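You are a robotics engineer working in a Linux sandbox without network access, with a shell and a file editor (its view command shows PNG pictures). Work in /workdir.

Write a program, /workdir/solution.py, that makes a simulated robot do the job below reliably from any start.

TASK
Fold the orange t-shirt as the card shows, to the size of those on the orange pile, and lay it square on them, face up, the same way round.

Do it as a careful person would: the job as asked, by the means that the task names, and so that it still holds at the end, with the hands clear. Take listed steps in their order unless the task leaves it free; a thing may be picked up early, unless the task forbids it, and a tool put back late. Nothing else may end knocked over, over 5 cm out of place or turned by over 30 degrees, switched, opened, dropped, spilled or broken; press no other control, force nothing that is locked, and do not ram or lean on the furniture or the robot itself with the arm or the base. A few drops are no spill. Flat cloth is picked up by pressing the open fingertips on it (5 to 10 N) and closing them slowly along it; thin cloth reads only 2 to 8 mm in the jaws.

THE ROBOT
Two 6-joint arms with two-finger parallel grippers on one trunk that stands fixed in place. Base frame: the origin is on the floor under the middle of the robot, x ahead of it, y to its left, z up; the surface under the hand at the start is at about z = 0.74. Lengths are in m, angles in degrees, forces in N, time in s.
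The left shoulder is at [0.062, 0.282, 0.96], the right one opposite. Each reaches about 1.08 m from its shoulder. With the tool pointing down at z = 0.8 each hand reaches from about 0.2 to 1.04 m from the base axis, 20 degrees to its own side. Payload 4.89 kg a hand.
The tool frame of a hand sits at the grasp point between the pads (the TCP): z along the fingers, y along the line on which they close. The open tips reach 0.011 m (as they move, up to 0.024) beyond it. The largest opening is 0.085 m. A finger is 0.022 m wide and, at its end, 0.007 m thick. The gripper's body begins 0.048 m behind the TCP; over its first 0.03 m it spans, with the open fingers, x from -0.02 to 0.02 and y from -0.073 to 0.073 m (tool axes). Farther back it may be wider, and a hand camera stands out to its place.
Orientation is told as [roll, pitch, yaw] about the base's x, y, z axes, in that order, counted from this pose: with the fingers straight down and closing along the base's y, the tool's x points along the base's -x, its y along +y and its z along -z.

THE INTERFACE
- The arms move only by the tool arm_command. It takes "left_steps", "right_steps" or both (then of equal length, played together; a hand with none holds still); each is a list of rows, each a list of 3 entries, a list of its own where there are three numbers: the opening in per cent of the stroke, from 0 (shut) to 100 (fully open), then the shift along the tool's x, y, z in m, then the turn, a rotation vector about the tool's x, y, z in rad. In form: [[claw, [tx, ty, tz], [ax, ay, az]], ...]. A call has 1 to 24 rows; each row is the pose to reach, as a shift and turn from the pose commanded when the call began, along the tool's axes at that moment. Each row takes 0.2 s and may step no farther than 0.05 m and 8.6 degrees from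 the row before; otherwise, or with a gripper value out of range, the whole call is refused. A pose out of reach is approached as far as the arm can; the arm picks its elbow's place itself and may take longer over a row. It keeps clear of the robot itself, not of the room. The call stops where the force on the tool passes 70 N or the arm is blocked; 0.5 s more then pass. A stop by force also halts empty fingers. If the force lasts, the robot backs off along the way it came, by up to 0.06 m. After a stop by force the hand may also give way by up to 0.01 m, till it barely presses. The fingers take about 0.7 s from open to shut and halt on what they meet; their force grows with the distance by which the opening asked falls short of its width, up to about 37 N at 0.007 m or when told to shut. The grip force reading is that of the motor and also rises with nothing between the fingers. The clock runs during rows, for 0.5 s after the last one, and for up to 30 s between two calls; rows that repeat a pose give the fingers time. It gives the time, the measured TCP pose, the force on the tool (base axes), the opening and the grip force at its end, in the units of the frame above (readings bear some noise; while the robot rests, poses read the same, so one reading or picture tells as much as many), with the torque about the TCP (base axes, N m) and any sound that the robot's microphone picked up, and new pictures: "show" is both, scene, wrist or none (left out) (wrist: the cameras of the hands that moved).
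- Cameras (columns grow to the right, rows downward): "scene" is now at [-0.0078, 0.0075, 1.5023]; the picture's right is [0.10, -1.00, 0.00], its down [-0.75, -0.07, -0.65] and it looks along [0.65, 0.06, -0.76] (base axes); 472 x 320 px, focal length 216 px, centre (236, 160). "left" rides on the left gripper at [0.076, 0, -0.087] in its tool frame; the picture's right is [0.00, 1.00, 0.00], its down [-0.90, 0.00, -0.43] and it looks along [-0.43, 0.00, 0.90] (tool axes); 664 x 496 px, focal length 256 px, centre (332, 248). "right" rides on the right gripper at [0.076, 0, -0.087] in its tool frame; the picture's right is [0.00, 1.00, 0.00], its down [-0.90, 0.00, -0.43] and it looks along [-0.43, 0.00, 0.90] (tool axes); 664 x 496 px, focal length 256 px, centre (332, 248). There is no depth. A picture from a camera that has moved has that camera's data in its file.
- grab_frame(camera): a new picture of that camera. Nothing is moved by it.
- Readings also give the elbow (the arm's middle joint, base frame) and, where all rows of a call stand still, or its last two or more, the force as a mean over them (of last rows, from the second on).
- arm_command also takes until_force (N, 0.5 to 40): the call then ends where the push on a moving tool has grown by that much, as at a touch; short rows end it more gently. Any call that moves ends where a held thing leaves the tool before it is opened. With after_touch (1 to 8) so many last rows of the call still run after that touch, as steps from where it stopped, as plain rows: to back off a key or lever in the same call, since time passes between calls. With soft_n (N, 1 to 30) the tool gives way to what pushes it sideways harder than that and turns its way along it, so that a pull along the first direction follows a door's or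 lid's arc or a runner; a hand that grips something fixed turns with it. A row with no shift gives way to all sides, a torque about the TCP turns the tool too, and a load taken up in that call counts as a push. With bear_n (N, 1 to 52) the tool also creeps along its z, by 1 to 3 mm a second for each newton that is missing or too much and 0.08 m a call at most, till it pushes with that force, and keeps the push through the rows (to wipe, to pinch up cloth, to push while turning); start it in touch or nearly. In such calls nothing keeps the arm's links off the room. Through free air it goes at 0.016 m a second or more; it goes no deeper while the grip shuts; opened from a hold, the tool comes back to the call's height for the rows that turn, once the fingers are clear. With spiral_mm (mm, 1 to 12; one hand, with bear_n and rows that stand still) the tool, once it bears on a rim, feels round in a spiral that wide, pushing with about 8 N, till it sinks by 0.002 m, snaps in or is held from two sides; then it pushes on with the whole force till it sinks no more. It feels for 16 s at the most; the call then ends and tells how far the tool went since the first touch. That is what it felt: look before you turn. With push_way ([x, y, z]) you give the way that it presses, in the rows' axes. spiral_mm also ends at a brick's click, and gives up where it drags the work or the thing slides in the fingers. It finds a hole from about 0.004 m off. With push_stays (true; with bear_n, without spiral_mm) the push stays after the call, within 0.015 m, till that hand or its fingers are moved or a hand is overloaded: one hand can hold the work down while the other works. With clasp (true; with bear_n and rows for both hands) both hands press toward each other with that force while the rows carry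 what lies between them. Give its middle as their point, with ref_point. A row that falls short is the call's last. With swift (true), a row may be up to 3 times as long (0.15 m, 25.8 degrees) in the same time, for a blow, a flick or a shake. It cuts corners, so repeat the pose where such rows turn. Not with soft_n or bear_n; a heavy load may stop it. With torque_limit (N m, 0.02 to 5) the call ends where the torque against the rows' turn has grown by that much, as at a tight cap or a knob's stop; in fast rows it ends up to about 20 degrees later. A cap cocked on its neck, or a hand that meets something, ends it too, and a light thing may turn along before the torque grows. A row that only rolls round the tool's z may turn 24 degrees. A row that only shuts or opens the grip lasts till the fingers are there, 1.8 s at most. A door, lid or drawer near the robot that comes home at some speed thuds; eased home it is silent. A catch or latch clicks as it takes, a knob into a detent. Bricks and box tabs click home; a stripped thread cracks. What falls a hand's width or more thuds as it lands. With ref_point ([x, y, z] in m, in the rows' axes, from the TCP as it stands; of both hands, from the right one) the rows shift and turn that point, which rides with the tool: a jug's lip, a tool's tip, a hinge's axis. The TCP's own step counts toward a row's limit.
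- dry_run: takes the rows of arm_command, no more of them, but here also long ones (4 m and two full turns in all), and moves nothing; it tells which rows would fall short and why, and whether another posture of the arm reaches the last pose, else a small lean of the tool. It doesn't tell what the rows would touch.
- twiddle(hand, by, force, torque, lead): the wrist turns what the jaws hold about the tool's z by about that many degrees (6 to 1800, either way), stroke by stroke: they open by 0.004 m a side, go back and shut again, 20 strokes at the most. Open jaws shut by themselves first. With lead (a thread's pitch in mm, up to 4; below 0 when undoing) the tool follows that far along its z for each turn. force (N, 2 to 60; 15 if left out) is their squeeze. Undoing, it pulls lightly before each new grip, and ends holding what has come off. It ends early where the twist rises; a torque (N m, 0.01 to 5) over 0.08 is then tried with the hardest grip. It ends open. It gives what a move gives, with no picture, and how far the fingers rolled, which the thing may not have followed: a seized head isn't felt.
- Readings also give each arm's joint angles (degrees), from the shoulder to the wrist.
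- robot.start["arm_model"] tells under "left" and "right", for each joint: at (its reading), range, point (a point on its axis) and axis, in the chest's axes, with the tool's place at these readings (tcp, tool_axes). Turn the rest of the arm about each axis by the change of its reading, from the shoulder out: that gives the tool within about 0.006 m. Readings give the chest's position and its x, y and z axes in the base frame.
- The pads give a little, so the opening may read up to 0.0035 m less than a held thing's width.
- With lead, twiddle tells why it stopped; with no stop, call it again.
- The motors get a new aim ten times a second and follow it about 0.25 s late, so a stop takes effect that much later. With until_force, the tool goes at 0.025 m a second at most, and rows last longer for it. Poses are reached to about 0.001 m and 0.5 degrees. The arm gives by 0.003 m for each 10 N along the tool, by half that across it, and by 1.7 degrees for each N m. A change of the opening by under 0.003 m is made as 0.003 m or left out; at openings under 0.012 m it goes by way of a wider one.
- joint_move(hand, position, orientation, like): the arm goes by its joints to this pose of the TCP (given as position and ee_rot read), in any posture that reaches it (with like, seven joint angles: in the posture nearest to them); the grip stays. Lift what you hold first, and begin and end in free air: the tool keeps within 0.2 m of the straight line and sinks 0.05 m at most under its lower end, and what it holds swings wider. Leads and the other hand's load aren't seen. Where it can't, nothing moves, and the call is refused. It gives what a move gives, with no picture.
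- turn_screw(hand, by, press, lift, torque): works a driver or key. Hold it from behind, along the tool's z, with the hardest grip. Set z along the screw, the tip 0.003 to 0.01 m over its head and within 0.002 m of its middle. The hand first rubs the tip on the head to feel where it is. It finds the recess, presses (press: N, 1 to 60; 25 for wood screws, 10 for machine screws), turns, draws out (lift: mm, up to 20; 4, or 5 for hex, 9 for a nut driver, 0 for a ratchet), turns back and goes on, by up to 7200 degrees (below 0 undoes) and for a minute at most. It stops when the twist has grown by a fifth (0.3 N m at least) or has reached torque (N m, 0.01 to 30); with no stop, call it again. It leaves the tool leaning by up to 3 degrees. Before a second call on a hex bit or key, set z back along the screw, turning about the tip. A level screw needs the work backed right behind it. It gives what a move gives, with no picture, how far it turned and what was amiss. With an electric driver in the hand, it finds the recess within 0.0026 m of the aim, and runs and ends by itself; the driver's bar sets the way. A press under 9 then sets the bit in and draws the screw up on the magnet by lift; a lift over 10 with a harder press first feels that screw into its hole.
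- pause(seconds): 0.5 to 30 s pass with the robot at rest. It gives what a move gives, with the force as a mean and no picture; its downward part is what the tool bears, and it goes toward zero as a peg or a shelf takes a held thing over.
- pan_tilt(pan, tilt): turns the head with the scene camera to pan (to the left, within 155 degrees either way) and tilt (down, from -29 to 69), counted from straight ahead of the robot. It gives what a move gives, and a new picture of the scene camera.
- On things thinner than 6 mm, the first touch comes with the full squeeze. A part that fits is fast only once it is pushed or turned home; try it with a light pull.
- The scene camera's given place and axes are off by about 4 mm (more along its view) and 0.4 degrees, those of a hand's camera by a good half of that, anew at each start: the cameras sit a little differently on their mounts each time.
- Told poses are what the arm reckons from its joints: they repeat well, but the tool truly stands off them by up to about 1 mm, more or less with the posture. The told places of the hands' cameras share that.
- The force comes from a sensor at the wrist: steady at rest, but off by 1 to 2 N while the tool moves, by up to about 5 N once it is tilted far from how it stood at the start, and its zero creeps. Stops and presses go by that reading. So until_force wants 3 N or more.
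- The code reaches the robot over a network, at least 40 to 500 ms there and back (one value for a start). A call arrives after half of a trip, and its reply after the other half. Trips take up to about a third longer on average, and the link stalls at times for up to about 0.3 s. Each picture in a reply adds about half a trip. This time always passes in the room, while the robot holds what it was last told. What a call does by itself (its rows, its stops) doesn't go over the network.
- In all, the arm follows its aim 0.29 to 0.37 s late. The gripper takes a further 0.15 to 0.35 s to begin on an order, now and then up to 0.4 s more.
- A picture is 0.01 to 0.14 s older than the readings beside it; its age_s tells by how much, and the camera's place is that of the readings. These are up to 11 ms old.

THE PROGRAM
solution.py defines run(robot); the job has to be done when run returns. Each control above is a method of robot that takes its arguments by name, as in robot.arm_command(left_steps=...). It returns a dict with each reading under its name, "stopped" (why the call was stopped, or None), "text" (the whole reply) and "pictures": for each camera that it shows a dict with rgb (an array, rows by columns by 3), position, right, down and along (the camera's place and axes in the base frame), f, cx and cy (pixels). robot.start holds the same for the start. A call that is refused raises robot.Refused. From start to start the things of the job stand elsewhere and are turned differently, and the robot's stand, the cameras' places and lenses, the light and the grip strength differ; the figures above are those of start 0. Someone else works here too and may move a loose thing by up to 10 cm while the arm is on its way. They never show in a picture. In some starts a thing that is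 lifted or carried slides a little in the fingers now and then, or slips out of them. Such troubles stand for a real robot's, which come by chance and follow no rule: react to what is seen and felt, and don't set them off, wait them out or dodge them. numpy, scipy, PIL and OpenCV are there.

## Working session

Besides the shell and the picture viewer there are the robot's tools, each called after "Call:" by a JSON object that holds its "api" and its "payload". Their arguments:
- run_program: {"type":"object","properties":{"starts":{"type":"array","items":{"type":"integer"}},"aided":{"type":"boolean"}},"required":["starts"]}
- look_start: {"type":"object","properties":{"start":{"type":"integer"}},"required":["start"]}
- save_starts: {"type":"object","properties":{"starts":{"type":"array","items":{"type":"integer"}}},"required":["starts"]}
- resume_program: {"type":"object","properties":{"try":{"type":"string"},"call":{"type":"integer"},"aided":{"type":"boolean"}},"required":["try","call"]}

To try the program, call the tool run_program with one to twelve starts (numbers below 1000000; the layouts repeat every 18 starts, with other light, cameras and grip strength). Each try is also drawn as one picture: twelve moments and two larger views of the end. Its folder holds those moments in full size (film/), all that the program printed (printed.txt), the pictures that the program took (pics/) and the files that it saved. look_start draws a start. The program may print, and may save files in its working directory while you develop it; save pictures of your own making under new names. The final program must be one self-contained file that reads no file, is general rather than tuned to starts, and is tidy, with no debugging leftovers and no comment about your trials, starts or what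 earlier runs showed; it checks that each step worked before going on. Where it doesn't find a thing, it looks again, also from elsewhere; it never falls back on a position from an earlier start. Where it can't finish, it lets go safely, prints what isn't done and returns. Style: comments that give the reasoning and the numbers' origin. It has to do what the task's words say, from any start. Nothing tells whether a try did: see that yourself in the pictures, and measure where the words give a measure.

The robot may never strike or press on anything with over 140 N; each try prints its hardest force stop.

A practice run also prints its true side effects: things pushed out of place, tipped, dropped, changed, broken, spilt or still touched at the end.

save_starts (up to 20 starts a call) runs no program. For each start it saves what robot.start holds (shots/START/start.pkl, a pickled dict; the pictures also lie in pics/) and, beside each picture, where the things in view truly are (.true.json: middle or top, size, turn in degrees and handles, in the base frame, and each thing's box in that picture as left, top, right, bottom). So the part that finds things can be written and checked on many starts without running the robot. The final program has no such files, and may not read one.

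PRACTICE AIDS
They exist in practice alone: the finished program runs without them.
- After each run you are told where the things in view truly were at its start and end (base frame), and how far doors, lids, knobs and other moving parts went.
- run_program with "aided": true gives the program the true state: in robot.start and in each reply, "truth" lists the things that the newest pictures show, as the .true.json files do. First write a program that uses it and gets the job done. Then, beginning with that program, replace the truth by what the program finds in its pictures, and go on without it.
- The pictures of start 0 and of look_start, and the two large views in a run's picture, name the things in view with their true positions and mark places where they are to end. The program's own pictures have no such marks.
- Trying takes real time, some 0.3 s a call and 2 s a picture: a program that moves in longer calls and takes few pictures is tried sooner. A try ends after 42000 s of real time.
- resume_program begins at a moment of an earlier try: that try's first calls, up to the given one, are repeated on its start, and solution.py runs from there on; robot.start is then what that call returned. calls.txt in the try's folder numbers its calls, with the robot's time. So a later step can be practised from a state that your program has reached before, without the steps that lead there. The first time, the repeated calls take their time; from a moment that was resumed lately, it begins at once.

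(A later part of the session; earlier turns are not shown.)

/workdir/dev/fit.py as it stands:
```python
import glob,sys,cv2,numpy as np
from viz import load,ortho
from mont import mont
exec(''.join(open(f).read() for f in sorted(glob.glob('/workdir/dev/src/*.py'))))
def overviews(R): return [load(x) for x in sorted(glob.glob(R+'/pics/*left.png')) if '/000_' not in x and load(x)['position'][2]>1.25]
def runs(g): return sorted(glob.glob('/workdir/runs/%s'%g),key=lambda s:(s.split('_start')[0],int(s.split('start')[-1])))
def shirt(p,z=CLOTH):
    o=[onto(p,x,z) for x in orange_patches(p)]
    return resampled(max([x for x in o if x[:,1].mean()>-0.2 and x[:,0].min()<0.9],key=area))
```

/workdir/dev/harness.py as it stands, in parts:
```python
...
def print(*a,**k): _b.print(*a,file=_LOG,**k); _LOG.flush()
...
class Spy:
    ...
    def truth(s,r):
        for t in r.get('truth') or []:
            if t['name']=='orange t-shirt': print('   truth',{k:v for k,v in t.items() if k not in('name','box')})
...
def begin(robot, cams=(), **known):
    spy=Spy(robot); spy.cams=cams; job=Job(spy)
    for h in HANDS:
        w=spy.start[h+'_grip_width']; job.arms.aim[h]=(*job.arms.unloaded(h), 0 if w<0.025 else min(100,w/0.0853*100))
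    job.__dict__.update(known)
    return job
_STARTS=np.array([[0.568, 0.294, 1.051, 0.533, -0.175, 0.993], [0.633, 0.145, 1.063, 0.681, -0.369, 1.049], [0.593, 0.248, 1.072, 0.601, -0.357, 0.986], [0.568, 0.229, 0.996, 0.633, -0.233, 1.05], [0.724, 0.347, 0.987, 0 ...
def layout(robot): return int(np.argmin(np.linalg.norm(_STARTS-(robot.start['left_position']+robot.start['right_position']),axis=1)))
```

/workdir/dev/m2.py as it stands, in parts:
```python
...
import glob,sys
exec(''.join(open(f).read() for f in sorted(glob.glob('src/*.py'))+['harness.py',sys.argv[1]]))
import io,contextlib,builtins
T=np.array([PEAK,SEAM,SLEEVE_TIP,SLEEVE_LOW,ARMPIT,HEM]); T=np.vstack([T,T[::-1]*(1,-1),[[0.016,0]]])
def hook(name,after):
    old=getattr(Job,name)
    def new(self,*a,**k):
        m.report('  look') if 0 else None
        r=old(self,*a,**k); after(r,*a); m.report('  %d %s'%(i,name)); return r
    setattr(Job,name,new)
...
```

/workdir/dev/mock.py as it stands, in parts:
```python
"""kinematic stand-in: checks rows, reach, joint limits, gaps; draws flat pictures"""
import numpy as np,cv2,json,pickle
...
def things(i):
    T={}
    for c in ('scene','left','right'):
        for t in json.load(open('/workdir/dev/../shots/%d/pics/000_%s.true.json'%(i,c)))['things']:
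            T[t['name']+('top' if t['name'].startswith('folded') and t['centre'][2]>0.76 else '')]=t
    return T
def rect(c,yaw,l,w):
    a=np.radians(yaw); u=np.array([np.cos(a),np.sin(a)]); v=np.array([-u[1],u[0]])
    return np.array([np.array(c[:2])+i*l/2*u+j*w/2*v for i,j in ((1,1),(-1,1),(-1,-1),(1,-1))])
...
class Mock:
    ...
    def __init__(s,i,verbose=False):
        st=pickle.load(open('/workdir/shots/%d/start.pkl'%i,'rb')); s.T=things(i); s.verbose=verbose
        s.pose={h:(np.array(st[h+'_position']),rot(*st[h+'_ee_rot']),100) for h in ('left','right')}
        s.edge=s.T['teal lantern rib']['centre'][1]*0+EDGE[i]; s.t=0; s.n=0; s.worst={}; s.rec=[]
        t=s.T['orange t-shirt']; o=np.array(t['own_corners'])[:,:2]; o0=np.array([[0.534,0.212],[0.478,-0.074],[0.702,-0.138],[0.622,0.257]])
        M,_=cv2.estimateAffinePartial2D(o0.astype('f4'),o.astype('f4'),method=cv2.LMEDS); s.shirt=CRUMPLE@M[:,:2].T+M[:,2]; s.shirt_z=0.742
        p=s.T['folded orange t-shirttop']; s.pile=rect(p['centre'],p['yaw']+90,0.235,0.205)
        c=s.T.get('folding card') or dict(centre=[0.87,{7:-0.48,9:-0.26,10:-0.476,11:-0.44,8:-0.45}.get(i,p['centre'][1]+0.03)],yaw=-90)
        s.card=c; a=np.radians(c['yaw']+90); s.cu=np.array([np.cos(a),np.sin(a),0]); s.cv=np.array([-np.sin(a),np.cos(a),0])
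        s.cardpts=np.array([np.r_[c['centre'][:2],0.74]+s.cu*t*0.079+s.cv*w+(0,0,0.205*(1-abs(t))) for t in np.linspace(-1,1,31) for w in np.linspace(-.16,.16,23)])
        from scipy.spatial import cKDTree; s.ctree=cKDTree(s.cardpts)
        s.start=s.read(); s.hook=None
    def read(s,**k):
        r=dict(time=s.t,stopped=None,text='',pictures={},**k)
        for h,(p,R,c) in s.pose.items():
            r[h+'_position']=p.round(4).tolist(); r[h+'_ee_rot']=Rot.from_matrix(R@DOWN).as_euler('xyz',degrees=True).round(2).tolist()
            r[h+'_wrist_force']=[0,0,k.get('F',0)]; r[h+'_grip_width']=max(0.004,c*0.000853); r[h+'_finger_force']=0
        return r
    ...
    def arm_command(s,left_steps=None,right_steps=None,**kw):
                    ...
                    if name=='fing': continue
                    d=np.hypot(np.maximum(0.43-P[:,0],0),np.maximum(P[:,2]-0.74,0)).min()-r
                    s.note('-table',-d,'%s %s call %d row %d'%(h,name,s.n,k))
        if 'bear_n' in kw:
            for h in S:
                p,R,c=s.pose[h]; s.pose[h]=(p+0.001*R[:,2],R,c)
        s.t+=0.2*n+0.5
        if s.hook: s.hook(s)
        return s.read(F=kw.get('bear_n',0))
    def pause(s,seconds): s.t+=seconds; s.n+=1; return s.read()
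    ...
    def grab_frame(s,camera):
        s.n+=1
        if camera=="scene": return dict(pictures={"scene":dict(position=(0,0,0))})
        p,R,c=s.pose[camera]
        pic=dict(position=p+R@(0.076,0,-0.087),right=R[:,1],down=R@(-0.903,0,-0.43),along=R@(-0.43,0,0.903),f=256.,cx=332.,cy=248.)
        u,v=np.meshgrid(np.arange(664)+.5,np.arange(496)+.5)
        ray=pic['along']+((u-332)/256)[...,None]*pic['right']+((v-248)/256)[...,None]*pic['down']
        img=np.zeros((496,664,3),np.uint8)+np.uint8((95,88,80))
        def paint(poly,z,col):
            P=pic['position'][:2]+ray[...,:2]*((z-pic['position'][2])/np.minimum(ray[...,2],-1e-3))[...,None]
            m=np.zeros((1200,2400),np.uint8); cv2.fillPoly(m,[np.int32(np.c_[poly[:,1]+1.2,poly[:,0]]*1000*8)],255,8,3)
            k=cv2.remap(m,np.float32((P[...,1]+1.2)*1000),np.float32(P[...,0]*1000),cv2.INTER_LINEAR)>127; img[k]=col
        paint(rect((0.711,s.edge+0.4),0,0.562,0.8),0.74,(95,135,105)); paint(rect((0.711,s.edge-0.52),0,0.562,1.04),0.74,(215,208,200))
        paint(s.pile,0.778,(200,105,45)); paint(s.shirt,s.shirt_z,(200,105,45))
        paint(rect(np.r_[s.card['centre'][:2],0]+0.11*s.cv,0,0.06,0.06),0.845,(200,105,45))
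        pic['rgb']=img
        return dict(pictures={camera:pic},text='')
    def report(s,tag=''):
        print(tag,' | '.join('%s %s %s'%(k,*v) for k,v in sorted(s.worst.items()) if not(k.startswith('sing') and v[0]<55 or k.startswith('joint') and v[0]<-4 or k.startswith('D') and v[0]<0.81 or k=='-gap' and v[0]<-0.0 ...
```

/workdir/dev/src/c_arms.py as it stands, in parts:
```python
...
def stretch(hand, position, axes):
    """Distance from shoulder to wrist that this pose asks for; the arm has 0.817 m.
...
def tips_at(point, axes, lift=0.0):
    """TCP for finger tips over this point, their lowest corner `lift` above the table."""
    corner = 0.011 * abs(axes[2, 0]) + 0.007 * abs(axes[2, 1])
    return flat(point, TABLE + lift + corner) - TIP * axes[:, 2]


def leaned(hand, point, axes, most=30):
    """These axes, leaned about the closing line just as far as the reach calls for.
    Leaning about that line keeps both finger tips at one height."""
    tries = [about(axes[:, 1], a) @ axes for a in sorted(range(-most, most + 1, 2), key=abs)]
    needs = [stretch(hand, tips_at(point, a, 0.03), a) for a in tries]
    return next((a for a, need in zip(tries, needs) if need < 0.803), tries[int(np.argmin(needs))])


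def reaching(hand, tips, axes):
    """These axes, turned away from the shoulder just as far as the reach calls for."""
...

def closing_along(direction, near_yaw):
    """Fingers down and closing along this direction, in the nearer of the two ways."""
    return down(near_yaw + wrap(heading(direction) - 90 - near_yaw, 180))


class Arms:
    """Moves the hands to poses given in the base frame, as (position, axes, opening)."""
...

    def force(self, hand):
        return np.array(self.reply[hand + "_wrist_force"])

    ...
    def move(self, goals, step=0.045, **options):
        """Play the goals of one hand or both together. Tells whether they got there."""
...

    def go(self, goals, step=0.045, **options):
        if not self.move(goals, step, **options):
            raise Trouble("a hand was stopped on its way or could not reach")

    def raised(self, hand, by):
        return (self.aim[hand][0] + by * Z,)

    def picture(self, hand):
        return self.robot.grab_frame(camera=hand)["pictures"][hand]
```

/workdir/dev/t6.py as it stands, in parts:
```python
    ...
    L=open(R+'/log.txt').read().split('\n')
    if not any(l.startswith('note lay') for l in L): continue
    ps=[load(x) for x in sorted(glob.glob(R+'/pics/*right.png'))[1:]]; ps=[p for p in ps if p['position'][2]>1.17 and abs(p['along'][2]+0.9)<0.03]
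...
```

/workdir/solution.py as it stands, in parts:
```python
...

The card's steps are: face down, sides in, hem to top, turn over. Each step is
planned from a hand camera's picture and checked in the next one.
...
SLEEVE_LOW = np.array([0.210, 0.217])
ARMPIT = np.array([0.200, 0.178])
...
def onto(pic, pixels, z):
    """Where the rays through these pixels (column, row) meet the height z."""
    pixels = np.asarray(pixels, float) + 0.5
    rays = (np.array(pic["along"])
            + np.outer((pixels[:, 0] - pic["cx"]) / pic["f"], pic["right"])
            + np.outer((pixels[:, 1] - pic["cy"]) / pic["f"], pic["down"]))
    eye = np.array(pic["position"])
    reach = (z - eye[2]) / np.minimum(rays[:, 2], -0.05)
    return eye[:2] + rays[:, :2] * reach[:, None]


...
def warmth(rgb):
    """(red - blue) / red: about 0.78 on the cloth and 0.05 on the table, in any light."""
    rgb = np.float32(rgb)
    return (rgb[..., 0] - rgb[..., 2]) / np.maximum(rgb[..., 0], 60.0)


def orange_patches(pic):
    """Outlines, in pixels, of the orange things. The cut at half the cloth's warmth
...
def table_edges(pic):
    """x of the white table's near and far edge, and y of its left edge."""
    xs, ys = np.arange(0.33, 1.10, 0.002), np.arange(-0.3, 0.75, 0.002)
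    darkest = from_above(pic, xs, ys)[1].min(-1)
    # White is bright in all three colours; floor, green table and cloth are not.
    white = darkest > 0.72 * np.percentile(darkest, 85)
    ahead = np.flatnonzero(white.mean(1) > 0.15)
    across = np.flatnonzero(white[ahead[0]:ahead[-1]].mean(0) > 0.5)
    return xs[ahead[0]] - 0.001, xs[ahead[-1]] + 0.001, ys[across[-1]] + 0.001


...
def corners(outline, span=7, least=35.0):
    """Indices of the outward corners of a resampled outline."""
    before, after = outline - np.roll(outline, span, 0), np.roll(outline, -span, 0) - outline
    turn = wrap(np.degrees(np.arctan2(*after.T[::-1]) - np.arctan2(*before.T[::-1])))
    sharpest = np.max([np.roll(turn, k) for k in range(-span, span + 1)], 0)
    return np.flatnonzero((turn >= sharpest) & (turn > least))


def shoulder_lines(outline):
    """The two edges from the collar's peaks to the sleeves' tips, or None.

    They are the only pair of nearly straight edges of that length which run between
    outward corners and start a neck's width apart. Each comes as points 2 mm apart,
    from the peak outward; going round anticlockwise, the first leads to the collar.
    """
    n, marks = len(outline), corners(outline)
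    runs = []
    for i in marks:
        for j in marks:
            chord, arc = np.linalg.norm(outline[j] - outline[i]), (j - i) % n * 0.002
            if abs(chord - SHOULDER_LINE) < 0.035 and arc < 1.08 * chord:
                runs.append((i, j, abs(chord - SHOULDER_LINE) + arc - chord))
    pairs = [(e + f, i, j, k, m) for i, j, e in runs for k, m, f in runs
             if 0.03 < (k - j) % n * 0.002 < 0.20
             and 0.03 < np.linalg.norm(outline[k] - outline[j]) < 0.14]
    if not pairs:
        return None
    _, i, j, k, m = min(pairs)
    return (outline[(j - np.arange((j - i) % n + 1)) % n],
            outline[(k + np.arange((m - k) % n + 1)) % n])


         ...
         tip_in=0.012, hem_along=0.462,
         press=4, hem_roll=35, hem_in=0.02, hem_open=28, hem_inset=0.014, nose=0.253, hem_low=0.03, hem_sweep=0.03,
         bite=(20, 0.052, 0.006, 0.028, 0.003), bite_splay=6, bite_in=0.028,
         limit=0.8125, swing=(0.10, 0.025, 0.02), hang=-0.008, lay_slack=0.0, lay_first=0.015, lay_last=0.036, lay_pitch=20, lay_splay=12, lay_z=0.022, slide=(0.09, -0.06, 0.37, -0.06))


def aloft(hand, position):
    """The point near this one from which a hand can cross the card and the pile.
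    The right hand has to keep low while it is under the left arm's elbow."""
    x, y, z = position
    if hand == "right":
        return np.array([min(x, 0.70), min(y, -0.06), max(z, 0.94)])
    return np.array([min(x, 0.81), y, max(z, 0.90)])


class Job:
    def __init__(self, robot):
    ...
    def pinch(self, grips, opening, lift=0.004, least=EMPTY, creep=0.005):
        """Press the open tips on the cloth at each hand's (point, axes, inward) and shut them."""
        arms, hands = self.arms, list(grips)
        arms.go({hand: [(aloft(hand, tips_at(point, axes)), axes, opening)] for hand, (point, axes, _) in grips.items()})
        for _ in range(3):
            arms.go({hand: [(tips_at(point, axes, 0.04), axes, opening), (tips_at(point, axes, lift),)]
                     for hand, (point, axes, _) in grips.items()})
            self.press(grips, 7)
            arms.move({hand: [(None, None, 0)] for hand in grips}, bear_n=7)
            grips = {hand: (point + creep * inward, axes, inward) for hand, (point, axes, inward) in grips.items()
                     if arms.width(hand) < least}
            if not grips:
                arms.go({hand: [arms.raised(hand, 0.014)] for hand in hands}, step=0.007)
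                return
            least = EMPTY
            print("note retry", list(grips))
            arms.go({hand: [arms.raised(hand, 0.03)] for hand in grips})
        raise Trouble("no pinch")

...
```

```bash
cd /workdir/dev; mkdir -p old; cp -r src old/src_025
cat > src/a_head.py <<'EOF'
"""Fold the orange t-shirt as the card shows and lay it on the pile.

The card's steps are: face down, sides in, hem to top, turn over. Each step is
planned from a hand camera's picture and checked in the next one.
Lengths are in metres, angles in degrees, openings in per cent of the stroke.
"""
import cv2
import numpy as np
from scipy.spatial import cKDTree
from scipy.spatial.transform import Rotation

HANDS = ("left", "right")
SIDE = {"left": 1, "right": -1}
X, Y, Z = np.eye(3)

TABLE = 0.7405          # height at which the finger tips meet the table
CLOTH = TABLE + 0.002   # top of the flat shirt: two layers of 1 mm
PILE_TOP = 0.781        # two folded shirts of 0.02 each
TIP = 0.024             # shut finger tips reach this far beyond the TCP
STROKE = 0.085          # the jaws' largest opening
EMPTY = 0.0011          # jaws that read less hold no fold of cloth, not even of one layer

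# The shirt laid flat, as (along, across) from the point between the collar's peaks.
PEAK = np.array([0.0, 0.058])
SEAM = np.array([0.043, 0.153])
SLEEVE_TIP = np.array([0.119, 0.276])
HEM = np.array([0.494, 0.177])
SHOULDER_LINE = float(np.linalg.norm(SLEEVE_TIP - PEAK))


class Trouble(Exception):
    """The job cannot go on."""


class Mishap(Trouble):
    """A step went wrong, but may be tried again after a fresh look."""


# ---------------------------------------------------------------- geometry

def unit(v):
    return np.asarray(v, float) / np.linalg.norm(v)


def about(axis, degrees):
    return Rotation.from_rotvec(unit(axis) * np.radians(degrees)).as_matrix()


def down(yaw=0.0):
    """Tool axes with the fingers straight down; at yaw 0 they close along y."""
    return about(Z, yaw) @ np.diag([-1.0, 1.0, -1.0])


def heading(v):
    return float(np.degrees(np.arctan2(v[1], v[0])))


def wrap(degrees, period=360.0):
    return (degrees + period / 2) % period - period / 2


def flat(v, z=0.0):
    return np.array([v[0], v[1], z])


class Frame:
    """Axes in the table's plane: u along the shirt, v to the left of u."""

    def __init__(self, origin, angle):
        self.origin, self.angle = np.array(origin, float), float(angle)
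        self.u, self.v = about(Z, angle)[:2, :2].T

    def at(self, along, across):
        return self.origin + np.multiply.outer(along, self.u) + np.multiply.outer(across, self.v)

    def local(self, points):
        return (np.asarray(points) - self.origin) @ np.array([self.u, self.v]).T

    def is_near(self, other, distance, degrees):
        return np.linalg.norm(self.origin - other.origin) < distance and abs(self.angle - other.angle) < degrees


def area(outline):
    return cv2.contourArea(np.float32(outline))


def resampled(outline, step=0.002):
    """The closed outline, anticlockwise, with evenly spaced points."""
    if cv2.contourArea(np.float32(outline), True) < 0:
        outline = outline[::-1]
    ring = np.vstack([outline, outline[:1]])
    s = np.r_[0, np.cumsum(np.linalg.norm(np.diff(ring, axis=0), axis=1))]
    t = np.arange(0, s[-1], step)
    return np.c_[np.interp(t, s, ring[:, 0]), np.interp(t, s, ring[:, 1])]


def inside(outline, points):
    """How far the points lie inside the outline (negative: outside)."""
    ring = np.float32(outline)
    return np.array([cv2.pointPolygonTest(ring, (float(x), float(y)), True)
                     for x, y in np.atleast_2d(points)])


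def boxed(outline, angle):
    """The smallest rectangle round an outline: its frame, with the origin in the middle
    of one end and u nearest to this angle, its length and its width."""
    turn = cv2.minAreaRect(np.float32(outline))[2]
    axes = Frame((0, 0), angle + wrap(turn - angle, 90))
    low, high = axes.local(outline).min(0), axes.local(outline).max(0)
    return Frame(axes.at(low[0], (low[1] + high[1]) / 2), axes.angle), *(high - low)


def fitted(model, outline, guess):
    """The frame near `guess` in which the model's edge points lie on the outline,
    and how far each stays from it. Points that fit badly get less and less say."""
    tree, frame = cKDTree(outline), guess
    for slack in np.geomspace(0.04, 0.004, 40):
        miss, index = tree.query(frame.at(*model.T))
        weight = 1 / (1 + (miss / slack) ** 2)
        mine, theirs = np.average(model, 0, weight), np.average(outline[index], 0, weight)
        (xx, xy), (yx, yy) = ((model - mine).T * weight) @ (outline[index] - theirs)
        angle = heading((xx + yy, xy - yx))
        frame = Frame(theirs - Frame((0, 0), angle).at(*mine), angle)
    return frame, tree.query(frame.at(*model.T))[0]


def searched(model, outline, guess):
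    """The best fit from nine guesses, so that a thing moved by 0.1 is found as well."""
    shifts = (0, -0.07, 0.07)
    fits = [fitted(model, outline, Frame(guess.origin + (x, y), guess.angle)) for x in shifts for y in shifts]
    return min(fits, key=lambda fit: np.minimum(fit[1], 0.02).mean())


EOF
cat > src/b_vision.py <<'EOF'
# ------------------------------------------------------------------ vision

ORANGE = 0.42   # halfway between the warmth of the cloth and that of the table


def onto(pic, pixels, z):
    """Where the rays through these pixels (column, row) meet the height z."""
    pixels = np.asarray(pixels, float) + 0.5
    rays = (np.array(pic["along"])
            + np.outer((pixels[:, 0] - pic["cx"]) / pic["f"], pic["right"])
            + np.outer((pixels[:, 1] - pic["cy"]) / pic["f"], pic["down"]))
    eye = np.array(pic["position"])
    reach = (z - eye[2]) / np.minimum(rays[:, 2], -0.05)
    return eye[:2] + rays[:, :2] * reach[:, None]


def colours_at(pic, points, z):
    """The colours in which the picture shows a grid of points at this height; black beyond its border."""
    rays = np.dstack([points, np.full(points.shape[:2], z)]) - pic["position"]
    scale = pic["f"] / np.maximum(rays @ pic["along"], 1e-3)
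    columns, rows = pic["cx"] + scale * (rays @ pic["right"]), pic["cy"] + scale * (rays @ pic["down"])
    return np.float32(cv2.remap(pic["rgb"], np.float32(columns - 0.5), np.float32(rows - 0.5), cv2.INTER_LINEAR))


def grid(xs, ys):
    return np.stack(np.meshgrid(xs, ys, indexing="ij"), -1)


def warmth(rgb):
    """(red - blue) / red: about 0.78 on the cloth and 0.05 on the table, in any light."""
    rgb = np.float32(rgb)
    return (rgb[..., 0] - rgb[..., 2]) / np.maximum(rgb[..., 0], 60.0)


def orange_outlines(pic, z):
    """Outlines of the orange things, taken to lie at this height. They are cut out
    of a threefold enlargement, which puts an edge to a third of a pixel."""
    rgb = cv2.GaussianBlur(np.float32(pic["rgb"]), (0, 0), 0.6)
    rgb = cv2.resize(rgb, None, fx=3, fy=3, interpolation=cv2.INTER_LINEAR)
    mask = np.uint8((warmth(rgb) > ORANGE) & (rgb[..., 1] < 0.85 * rgb[..., 0]))
    mask = cv2.morphologyEx(mask, cv2.MORPH_OPEN, np.ones((3, 3), np.uint8))
    outlines = []
    for ring in cv2.findContours(mask, cv2.RETR_EXTERNAL, cv2.CHAIN_APPROX_NONE)[0]:
        if cv2.contourArea(ring) < 400:
            continue
        within = cv2.drawContours(np.zeros_like(mask), [ring], 0, 1, -1) & mask
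        colour = np.percentile(rgb[within > 0], 50, axis=0)
        # Wood passes the cut too, but as a whole it is paler or darker than the cloth.
        if warmth(colour) > 0.62 and colour[0] - colour[2] > 70:
            smooth = cv2.blur(np.float32(np.tile(ring[:, 0], (3, 1))), (1, 5))
            outlines.append(onto(pic, (smooth[len(ring):2 * len(ring):2] + 0.5) / 3 - 0.5, z))
    return outlines


def print_on(pic, outline, z):
    """The points, one for each 4 by 4 mm, at which the print shows within the outline."""
    points = grid(*(np.arange(low, high, 0.004) for low, high in zip(outline.min(0), outline.max(0))))
    ink = points[warmth(colours_at(pic, points, z)) < ORANGE]
    return ink[inside(outline, ink) > 0.006]


def agreement(pic, outline, spot):
    """The share of the table round this spot that is cloth or bare just as the outline has it.
    The black fingers don't count, nor does a band in which raised edges seem to shift."""
    points = grid(*(np.arange(c - 0.11, c + 0.11, 0.007) for c in spot[:2]))
    colours = colours_at(pic, points, CLOTH + 0.004).reshape(-1, 3)
    depth = inside(outline, points.reshape(-1, 2))
    counts = (abs(depth) > 0.015) & (colours[:, 0] > 75)
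    return np.mean((warmth(colours) > ORANGE)[counts] == (depth > 0)[counts])


def table_edges(pic):
    """x of the white table's near and far edge, and y of its left edge."""
    xs, ys = np.arange(0.33, 1.10, 0.002), np.arange(-0.3, 0.75, 0.002)
    darkest = colours_at(pic, grid(xs, ys), TABLE).min(-1)
    # White is bright in all three colours; floor, green table and cloth are not.
    white = darkest > 0.72 * np.percentile(darkest, 85)
    ahead = np.flatnonzero(white.mean(1) > 0.15)
    across = np.flatnonzero(white[ahead[0]:ahead[-1]].mean(0) > 0.5)
    return xs[ahead[0]] - 0.001, xs[ahead[-1]] + 0.001, ys[across[-1]] + 0.001


def card_edge(pic, far):
    """y of the card's left edge. Its paper is as white as the table, so it is found by its
    small orange drawings: they stand 0.1 high, the first one 0.058 from that edge."""
    return max((d[:, 1].mean() + 0.058 for d in orange_outlines(pic, TABLE + 0.105)
                if 0.0008 < area(d) < 0.009 and far - 0.22 < d[:, 0].mean() < far and d[:, 1].max() < 0),
               default=-np.inf)


def corners(outline, span=7, least=35.0):
    """Indices of the outward corners of a resampled outline."""
    before, after = outline - np.roll(outline, span, 0), np.roll(outline, -span, 0) - outline
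    turn = wrap(np.degrees(np.arctan2(*after.T[::-1]) - np.arctan2(*before.T[::-1])))
    sharpest = np.max([np.roll(turn, k) for k in range(-span, span + 1)], 0)
    return np.flatnonzero((turn >= sharpest) & (turn > least))


def shoulder_lines(outline):
    """The two edges from the collar's peaks to the sleeves' tips, or None.

    They are the only pair of nearly straight edges of that length which run between
    outward corners and start a neck's width apart. Each comes as points 2 mm apart,
    from the peak outward; going round anticlockwise, the first leads to the collar.
    """
    n, marks = len(outline), corners(outline)
    runs = []
    for i in marks:
        for j in marks:
            chord, arc = np.linalg.norm(outline[j] - outline[i]), (j - i) % n * 0.002
            if abs(chord - SHOULDER_LINE) < 0.035 and arc < 1.08 * chord:
                runs.append((i, j, abs(chord - SHOULDER_LINE) + arc - chord))
    pairs = [(e + f, i, j, k, m) for i, j, e in runs for k, m, f in runs
             if 0.03 < (k - j) % n * 0.002 < 0.20
             and 0.03 < np.linalg.norm(outline[k] - outline[j]) < 0.14]
    if not pairs:
        return None
    _, i, j, k, m = min(pairs)
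    return (outline[(j - np.arange((j - i) % n + 1)) % n],
            outline[(k + np.arange((m - k) % n + 1)) % n])


def between(a, b):
    return np.linspace(a, b, int(np.linalg.norm(np.subtract(b, a)) / 0.006) + 2)


# The edges of the flat shirt that show however the sleeves lie: hem, lower sides, shoulders.
HALF_BODY = np.vstack([between((HEM[0], 0), HEM), between(HEM, (0.26, HEM[1])), between(PEAK, SEAM)])
BODY = np.vstack([HALF_BODY, HALF_BODY * (1, -1)])
LOWER_BODY = BODY[BODY[:, 0] > 0.25]


def strip_in(outline, angle):
    """The frame of the shirt with its sides folded in, from its hem and its two sides; or None."""
    frame, length, width = boxed(outline, angle)
    if abs(length - HEM[0]) > 0.04 or width > 0.28:
        return None
    for _ in range(3):
        along, across = frame.local(outline).T
        middle = (along > 0.1) & (along < 0.44)
        slope, offset = np.mean([np.polyfit(along[keep], across[keep], 1)
                                 for keep in (middle & (across > 0), middle & (across < 0))], 0)
        hem = np.median(along[(along > 0.4) & (abs(across) < 0.07)])
        frame = Frame(frame.at(hem - HEM[0], offset), frame.angle + np.degrees(slope))
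    return frame


EOF
python - <<'EOF'
s=open('src/c_arms.py').read()
s=s.replace('''    def go(self, goals, step=0.045, **options):
        if not self.move(goals, step, **options):
            raise Trouble("a hand was stopped on its way or could not reach")
''','''    def go(self, goals, step=0.045, **options):
        """The same for moves that have to arrive. What ran into something is not tried again."""
        if not self.move(goals, step, **options):
            stopped = self.reply["stopped"]
            if stopped and "left the tool" not in stopped:
                raise Trouble(stopped)
            raise Mishap("the cloth slipped from a hand" if stopped else "a hand could not reach")

    def set_opening(self, hands, opening):
        self.move({hand: [(None, None, opening)] for hand in hands})
''')
s=s.replace('''    def force(self, hand):''','''    def holds(self, hand, least=EMPTY):
        return self.aim[hand][2] == 0 and self.width(hand) > least

    def force(self, hand):''')
s=s.replace('''def closing_along(direction''','''def aloft(hand, position):
    """The point near this one from which a hand can cross the card and the pile.
    The right hand has to keep back and right while it is under the left arm's elbow."""
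    x, y, z = position
    if hand == "right":
        return np.array([min(x, 0.70), min(y, -0.06), max(z, 0.94)])
    return np.array([min(x, 0.81), y, max(z, 0.90)])


def closing_along(direction''')
open('src/c_arms.py','w').write(s)
EOF
cat > src/d_job.py <<'EOF'
# ----------------------------------------------------------------- the job

# The shirt is spread with its collar toward the robot and its hem turned this far to the
# left. Then the right hand can take either cuff and the left one either corner of the hem
# without the arms crossing.
ASKEW = 21.0
BEND = 0.004        # the bend of a fold takes up this much cloth on either side of its line
TRIES = 4
VIEWPOINTS = ((0.64, 0.13), (0.60, 0.0), (0.68, 0.26))     # of the left hand, 0.47 over the table
P = dict(hem_mid=0.013, hem_open=42, hem_pitch=4, hem_inset=0.016, hem_more=0.020, taper=0.005, narrow=0.001,
         lay_first=0.022, lay_last=0.0375, lay_z=0.022, lay_pitch=20, pat=0.012, pat_open=70, cuff_in=0.014, cuff_open=24)


class Job:
    """`shirt` is the shirt's outline at the last look and `frame` its axes, with the origin
    at the collar; `pile` has its origin in the middle of the pile's near end."""

    def __init__(self, robot):
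        self.arms = Arms(robot)
        self.pile = None
        self.left_to_do = ["face down", "sides in", "hem to top", "turn over onto the pile"]

    def do(self):
        self.survey()
        self.repeat(self.lay_flat, self.is_flat)
        self.left_to_do.pop(0)
        self.repeat(lambda: self.side_in(-1), lambda: not self.parts_out(-1))
        self.repeat(lambda: self.side_in(1), lambda: not self.parts_out(1))
        self.left_to_do.pop(0)
        self.repeat(self.square_up, self.is_square)
        self.repeat(self.hem_to_top, self.is_halved)
        self.left_to_do.pop(0)
        self.repeat(self.take_pack)
        self.turn_onto_pile()
        self.pat()
        self.inspect()
        self.left_to_do.pop(0)

    def repeat(self, step, done=None):
        """Do a step until the next look shows it done; without `done`, until it has no mishap."""
        why = "the step did not come out right"
        for _ in range(TRIES):
            try:
                step()
                if done is None:
                    return
            except Mishap as mishap:
                why = str(mishap)
                print("note mishap", why)
                self.let_go()
            self.look()
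            if done and done():
                return
        raise Trouble(why)

    def let_go(self):
        """Lay what hangs from the hands down on the table, open them and lift them clear."""
        arms = self.arms
        if any(arms.holds(hand) and arms.aim[hand][0][2] > TABLE + 0.10 for hand in HANDS):
            middle, goals = np.mean([arms.aim[hand][0] for hand in HANDS], 0), {}
            for hand in HANDS:
                position, axes, _ = arms.aim[hand]
                upright = closing_along(axes[:, 1], heading(axes[:, 1]) - 90)
                y = position[1] - middle[1] + self.place.origin[1] + 0.05
                # Drawn toward the robot as it sinks, the cloth lies out instead of heaping up.
                goals[hand] = [(np.array([0.72, y, position[2]]), upright), (np.array([0.56, y, TABLE + 0.07]),)]
            arms.move(goals, step=0.035)
        arms.set_opening(HANDS, 45)
        arms.move({hand: [arms.raised(hand, 0.06)] for hand in HANDS}, step=0.03)

    # ---- looking

    def overview(self, viewpoint=VIEWPOINTS[0], right_y=-0.42):
        """Raise the left hand over the table and the right one over the pile."""
        arms = self.arms
        right_y = self.pile.at(0.12, 0)[1] if self.pile else right_y
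        goals = {"left": (flat(viewpoint, 1.21), about(Y, -3) @ down(), 100),
                 "right": (np.array([0.61, right_y, 1.10]), down(), 100)}
        # The last pose is given twice, so that the cameras have come to rest.
        arms.move({hand: [(aloft(hand, arms.aim[hand][0]),), goal, goal] for hand, goal in goals.items()})

    def cloth_on_table(self, pic, z):
        """Orange things on the table that are at least two thirds as large as a folded shirt."""
        return [outline for outline in orange_outlines(pic, z) if area(outline) > 0.035
                and outline[:, 0].min() < self.far - 0.05 and outline[:, 1].min() < self.left - 0.05]

    def find_shirt(self, pic):
        outlines = [outline for outline in self.cloth_on_table(pic, CLOTH)
                    if not self.pile or inside(outline, self.pile.at(0.12, 0))[0] < 0]
        if outlines:
            self.view, self.shirt = pic, resampled(max(outlines, key=area))
        return bool(outlines)

    def look(self, viewpoints=VIEWPOINTS, wanted=lambda shirt: True):
        for viewpoint in viewpoints:
            self.overview(viewpoint)
            if self.find_shirt(self.arms.picture("left")) and wanted(self.shirt):
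                return
        raise Trouble("the shirt is not to be seen, or not the part of it that is needed")

    def find_pile(self):
        """Measure the pile, which is the orange rectangle beside the shirt. From above, its
        outline is that of its rounded edges, at about 0.016 under its top."""
        for right_y in (None, -0.30, -0.52):
            if right_y:
                self.pile = None
                self.overview(right_y=right_y)
            for outline in self.cloth_on_table(self.arms.picture("right"), PILE_TOP - 0.016):
                frame, length, width = boxed(outline, 0)
                if (inside(self.shirt, outline.mean(0))[0] < -0.05 and max(length, width) < 0.28
                        and area(outline) > 0.85 * length * width):
                    self.pile, self.length, self.width = frame, length, width
                    self.pile_edge = frame.local(resampled(outline, 0.006))
                    return
        raise Trouble("the orange pile is not to be seen")

    def pile_left(self):
        return self.pile.at(*self.pile_edge.T)[:, 1].max()

    def survey(self):
        """Find table, card, shirt and pile, and choose the place to spread the shirt in."""
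        self.overview()
        pic = self.arms.picture("left")
        self.near, self.far, self.left = table_edges(pic)
        self.card = card_edge(pic, self.far)
        if not self.find_shirt(pic):
            self.look(VIEWPOINTS[1:])
        self.find_pile()
        # Lying askew, the shirt reaches 0.525 ahead of its collar, 0.215 to the right and 0.342
        # to the left. It has to clear the pile, and the hand at its hem has to clear the card.
        y = max(self.pile_left() + 0.232, self.card + 0.142, min(self.left - 0.338, 0.012))
        self.place = self.frame = Frame((self.far - 0.547, y), ASKEW)
        print("note survey", self.near, self.far, self.left, self.card, self.place.origin, self.pile.origin, self.length, self.width)

    def locate(self, edges, share=90, within=0.015):
        """Fit these edges of the flat shirt to its outline. Tells whether that share of them fit."""
        frame, miss = searched(edges, self.shirt, self.frame)
        print("note locate", len(edges), frame.origin, round(frame.angle, 1), np.percentile(miss, [50, share]), round(area(self.shirt), 4))
        if np.percentile(miss, share) > within:
            return False
        self.frame = frame
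        return True

    def is_face_up(self):
        """The print covers a hundredth of the rumpled front, or more; the back is plain."""
        return len(print_on(self.view, self.shirt, CLOTH)) * 0.004 ** 2 > 0.004 * area(self.shirt)

    # ---- handling cloth

    def approach(self, poses):
        """Bring the hands to these poses just over the shirt, and make sure from there
        that nobody has moved it since the last look."""
        arms = self.arms
        arms.go({hand: [(aloft(hand, pose[0]), *pose[1:]), pose] for hand, pose in poses.items()}, show="wrist")
        shares = [agreement(arms.reply["pictures"][hand], self.shirt, pose[0]) for hand, pose in poses.items()]
        print("note agree", np.round(shares, 3))
        if np.mean(shares) < 0.5:
            raise Mishap("the shirt has been moved")

    def press(self, hands, force):
        arms = self.arms
        for _ in range(8):
            arms.move({hand: [(), (), ()] for hand in hands}, bear_n=force)
            if all(arms.force(hand)[2] > 0.6 * force for hand in hands):
                return
        raise Mishap("the fingers did not meet the cloth")

    def pinch(self, grips, opening, least=EMPTY, creep=0.005):
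        """Press the open tips on the cloth at each hand's (point, axes, inward), shut them and
        lift a little. A hand that holds less than `least` tries again, `creep` farther inward."""
        arms = self.arms
        self.approach({hand: (tips_at(point, axes, 0.04), axes, opening) for hand, (point, axes, _) in grips.items()})
        for _ in range(3):
            arms.go({hand: [(tips_at(point, axes, 0.005),)] for hand, (point, axes, _) in grips.items()})
            self.press(grips, 7)
            arms.move({hand: [(None, None, 0)] for hand in grips}, bear_n=7)
            arms.move({hand: [arms.raised(hand, 0.014)] for hand in grips}, step=0.007)
            grips = {hand: (point + creep * inward, axes, inward) for hand, (point, axes, inward) in grips.items()
                     if not arms.holds(hand, least)}
            if not grips:
                return
            least = EMPTY
            print("note retry", list(grips))
            arms.set_opening(grips, opening)
            arms.go({hand: [(tips_at(point, axes, 0.035), axes)] for hand, (point, axes, _) in grips.items()})
        raise Mishap("the cloth could not be pinched up")

    def fold(self, grips, lines, way, low, **pinching):
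        """Carry the cloth from each hand's (point, axes) along `way`, in an arc over its line,
        and let it go `low` above the table at the point's mirror image."""
        arms, hinge, sweep = self.arms, np.cross(Z, flat(way)), 0.03
        self.pinch({hand: (point, leaning, way) for hand, (point, _, leaning) in grips.items()}, **pinching)
        starts, goals = {hand: arms.aim[hand] for hand in grips}, {}
        for hand, (point, upright, leaning) in grips.items():
            travel = 2 * ((lines[hand] - point) @ way + BEND)
            # The hand rolls with the cloth by 35 degrees, or as far as its reach allows,
            # so that the edge in the jaws falls forward and not back under the flap.
            rolled = [about(hinge, roll) @ about(flat(way), lean) @ upright
                      for roll in range(35, -1, -5) for lean in (0, 8, -8, 16, -16)]
            beyond = point + way * (travel + sweep)
            last = next((axes for axes in rolled if stretch(hand, tips_at(beyond, axes, 0.06), axes) < 0.803), leaning)
            turn = Rotation.from_matrix(last @ leaning.T).as_rotvec()
            goals[hand] = []
            for t in np.linspace(0, 1, 9)[1:]:
                axes = Rotation.from_rotvec(turn * t).as_matrix() @ leaning
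                # At three quarters of a half circle's height the flap stays slack and drags nothing along.
                height = 0.75 * travel / 2 * np.sin(np.pi * t) + low * t
                goals[hand].append((tips_at(point + way * travel * (1 - np.cos(np.pi * t)) / 2, axes, height), axes))
        if not arms.move(goals, step=0.03):
            # Cloth that slips out before the line falls back, and after it falls on: the other hand does the same.
            if np.mean([(arms.aim[hand][0][:2] - lines[hand]) @ way for hand in grips]) < 0:
                arms.move(dict((hand, [start]) for hand, start in starts.items()), step=0.03)
                raise Mishap("the cloth slipped from a hand")
            arms.go({hand: goal[-1:] for hand, goal in goals.items()}, step=0.03)
        arms.set_opening(grips, 35)
        # Leaving forward, the open fingers brush the edge flat.
        arms.move({hand: [(goal[-1][0] + flat(sweep * way),), (goal[-1][0] + flat((sweep + 0.01) * way, 0.04),)]
                   for hand, goal in goals.items()}, step=0.02)

    # ---- step 1: face down

    def lay_flat(self):
        if self.is_face_up() or not self.locate(LOWER_BODY):
            self.face_down()
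        else:
            self.spread()

    def is_flat(self):
        """Face down in its place, with hem, sides and shoulders where the flat shirt has them."""
        return (not self.is_face_up() and self.locate(BODY) and self.frame.is_near(self.place, 0.04, 8)
                and area(self.shirt) > 0.17)    # 0.183 in all, less a sleeve that is tucked under

    def face_down(self):
        """Lift the shirt by the tops of its sleeves, so that it hangs out, and lay it down toward
        the robot: hem first and farthest. What lay with its collar away is thereby turned over."""
        arms = self.arms
        if shoulder_lines(self.shirt) is None:
            self.look(VIEWPOINTS[1:], shoulder_lines)
        lines, grips = shoulder_lines(self.shirt), {}
        collar_away = lines[0][-1, 1] < lines[1][-1, 1]
        if collar_away != self.is_face_up():
            raise Trouble("the shirt lies so that the hands cannot turn it face down")
        for hand, line, turn in zip(HANDS[::-1] if collar_away else HANDS, lines, (-1, 1)):
            k = len(line) - 17      # 0.032 from the sleeve's tip, clear of its hem
            along = unit(line[k + 8] - line[k - 16])
            inward = turn * np.array([-along[1], along[0]])
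            point = line[k] + 0.006 * inward
            axes = closing_along(along, 20 * SIDE[hand])
            grips[hand] = point, leaned(hand, point, about(axes[:, 1], -16) @ axes), inward
        self.pinch(grips, 36)

        held = (0.146, 0.223)       # where the sleeves' tops come to lie as the shoulder line sags
        hang = HEM[0] - held[0] + 0.03
        # It is laid 0.07 nearer than its place: that drags the hem end smooth.
        self.frame = Frame((self.place.origin[0] - 0.07, min(self.place.origin[1] - 0.02, 0.03)), ASKEW)

        def holding(hand, along, height, pitch):
            axes = about(Z, ASKEW) @ about(Y, -pitch) @ down(15 * SIDE[hand])
            point = flat(self.frame.at(along, SIDE[hand] * held[1]), TABLE + height)
            axes = reaching(hand, point + 0.009 * axes[:, 2], axes)
            return point - 0.015 * axes[:, 2], axes

        # The finger tips stay short of the table's far edge, behind which a board stands.
        out = (self.far - 0.015 - self.frame.at(0, -held[1])[0]) / self.frame.u[0]
        arms.go({hand: [arms.raised(hand, 0.05), holding(hand, 0.32, 0.30, 35),
                        holding(hand, out, hang + 0.065, 60), (), (), ()] for hand in HANDS})
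        arms.go({hand: [holding(hand, out - 0.055, hang, 60), holding(hand, held[0] + 0.14, 0.15, 45),
                        holding(hand, held[0] + 0.03, 0.05, 35), holding(hand, held[0], 0.025, 30)]
                 for hand in HANDS}, step=0.035)
        arms.set_opening(HANDS, 40)
        arms.move({hand: [holding(hand, held[0] - 0.02, 0.07, 25), holding(hand, held[0], 0.14, 15)] for hand in HANDS})

    def spread(self):
        """The shoulders, which hung below the hands, now lie folded under. Lift the shirt by its
        hem until they are free, and draw it away from the robot into its place."""
        arms, now = self.arms, self.frame
        held, across, crease, top = HEM[0] - 0.011, 0.160, 0.142, 0.335
        spots = {hand: now.at(held, SIDE[hand] * across) for hand in HANDS}
        self.pinch({hand: (spot, leaned(hand, spot, down(now.angle)), -now.u) for hand, spot in spots.items()},
                   32, least=0.0015, creep=0.002)

        def holding(hand, frame, along, height, pitch=None):
            point = frame.at(along, SIDE[hand] * (across - 0.004))      # a little slack between the hands
            axes = down(frame.angle)
            axes = leaned(hand, point, axes) if pitch is None else about(flat(frame.v), -pitch) @ axes
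            return tips_at(point, axes, height), axes

        self.frame = self.place
        arms.go({hand: [holding(hand, now, held - 0.02, 0.06), holding(hand, now, crease + 0.20, 0.24, 25),
                        holding(hand, now, crease - 0.09, top, 25), (), (), ()] for hand in HANDS})
        arms.go({hand: [holding(hand, now, crease + 0.14, top - 0.05, 25), holding(hand, self.place, 0.36, 0.14, 28),
                        holding(hand, self.place, held - 0.04, 0.035), holding(hand, self.place, held, 0.010)]
                 for hand in HANDS}, step=0.03)
        arms.set_opening(HANDS, 40)
        arms.move({hand: [arms.raised(hand, 0.05)] for hand in HANDS}, step=0.025)

    # ---- step 2: sides in

    def parts_out(self, side):
        """Where each hand has to pinch what still lies out on this side (1: left, -1: right):
        the right hand the cuff, the left one the corner of the hem."""
        frame, spots = self.frame, {}
        edge = frame.local(self.shirt) * (1, side)
        out = edge[edge[:, 1] > self.width / 2 + 0.035]
        print("note out", side, edge[edge[:, 0] < 0.3, 1].max(), edge[edge[:, 0] > 0.3, 1].max())
        sleeve = edge[(edge[:, 0] < 0.28) & (edge[:, 1] > 0.1)]
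        if (out[:, 0] < 0.25).any():
            # Go in from the cuff's tip until there is cloth under the whole width of a finger.
            for across in np.arange(sleeve[:, 1].max() - P["cuff_in"], 0.12, -0.001):
                chord = sleeve[sleeve[:, 1] > across - 0.011, 0]
                if np.ptp(chord) > 0.044:
                    break
            spots["right"] = frame.at((chord.min() + chord.max()) / 2, side * across)
        corner = out[abs(out[:, 0] - (HEM[0] - 0.032)) < 0.015]
        if len(corner):
            spots["left"] = frame.at(HEM[0] - 0.032, side * (np.median(corner[:, 1]) - 0.014))
        return spots

    def side_in(self, side):
        """Fold one side over the back, along a line half the pile's width from the middle."""
        # The right side goes first; by the second try at the left one only the middle is as it was.
        if not self.locate(BODY[BODY[:, 1] > -0.09] if side > 0 else BODY, share=35):
            raise Trouble("the shirt no longer lies flat")
        self.find_pile()
        frame, half = self.frame, self.width / 2 - P["narrow"]
        # The hem end is folded a little narrower, as it flares when it is carried to the top.
        lines = {"right": frame.at(0, side * half), "left": frame.at(0, side * (half - P["taper"]))}
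        upright = down(frame.angle)
        grips = {hand: (spot, upright, leaned(hand, spot, upright)) for hand, spot in self.parts_out(side).items()}
        if grips:
            self.fold(grips, lines, -side * frame.v, 0.02, opening=P["cuff_open"])

    # ---- step 3: hem to top

    def strip(self):
        frame = strip_in(self.shirt, self.frame.angle)
        if frame is None:
            raise Trouble("the shirt no longer lies as a straight strip")
        self.frame = frame
        return frame

    def square_place(self):
        """Straight ahead, with the collar at the table's near edge: there both hands reach the hem."""
        return Frame((self.near - 0.006, max(0.0, self.pile_left() + 0.15, self.card + 0.18)), 0)

    def is_square(self):
        return self.strip().is_near(self.square_place(), 0.025, 5)

    def square_up(self):
        """Slide the strip there under both hands' finger tips, which grip better than the table does."""
        arms, now, goal = self.arms, self.strip(), self.square_place()
        spots = {"right": (0.09, -0.06), "left": (0.37, -0.06)}

        def pose(hand, t, lift):
            frame = Frame(now.origin + t * (goal.origin - now.origin), now.angle + t * (goal.angle - now.angle))
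            return tips_at(frame.at(*spots[hand]), down(frame.angle), lift), down(frame.angle), 30

        self.approach({hand: pose(hand, 0, 0.06) for hand in HANDS})
        arms.go({hand: [pose(hand, 0, 0.009)] for hand in HANDS})
        self.press(HANDS, 4)
        lifts = {hand: arms.aim[hand][0][2] - pose(hand, 0, 0)[0][2] for hand in HANDS}
        arms.move({hand: [pose(hand, t, lifts[hand]) for t in (1 / 3, 2 / 3, 1)] for hand in HANDS},
                  step=0.015, bear_n=4)
        arms.move({hand: [arms.raised(hand, 0.05)] for hand in HANDS}, step=0.025)

    def hem_to_top(self):
        """One finger stands on the table beyond the hem and pushes all four layers into the jaws."""
        strip, grips = self.strip(), {}
        edge = strip.local(self.shirt)
        for hand in HANDS:
            along, across = edge[:, 0], edge[:, 1] * SIDE[hand]
            corner = np.median(across[(abs(along - HEM[0] + 0.03) < 0.015) & (across > 0)]) - P["hem_inset"]
            hem = along[(along > 0.35) & (abs(across - corner) < 0.011)].max()
            point = strip.at(hem - P["hem_mid"], SIDE[hand] * corner)
            # The hands lean apart, to keep their cameras clear of each other.
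            upright = about(flat(strip.u), -3 * SIDE[hand]) @ down(strip.angle - 90)
            leaning = about(flat(strip.v), P["hem_pitch"]) @ upright
            grips[hand] = point, upright, reaching(hand, flat(point, TABLE + 0.04), leaning)
        # The cloth gathered in the jaws and the thick bend make the fold fall 0.01 short of this line.
        line = strip.at(HEM[0] / 2 + P["hem_more"] - 0.0115, 0)
        self.fold(grips, dict.fromkeys(HANDS, line), -strip.u, 0.03, opening=P["hem_open"], least=0.0015)

    def is_halved(self):
        """A full rectangle of the pile's size, give or take the loose edges that hang straight later."""
        _, length, width = boxed(self.shirt, self.frame.angle)
        print("note pack", length, width, area(self.shirt) / length / width)
        return (abs(length - self.length) < 0.045 and abs(width - self.width) < 0.04
                and area(self.shirt) > 0.8 * length * width)

    # ---- step 4: turn over

    def take_pack(self):
        """Take the folded shirt by the corners of its last fold. With the hands tilted, the far
        finger scrapes along the table and under the fold, while the near one stays above it."""
        arms = self.arms
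        if not self.is_halved():
            raise Trouble("the shirt has come unfolded")
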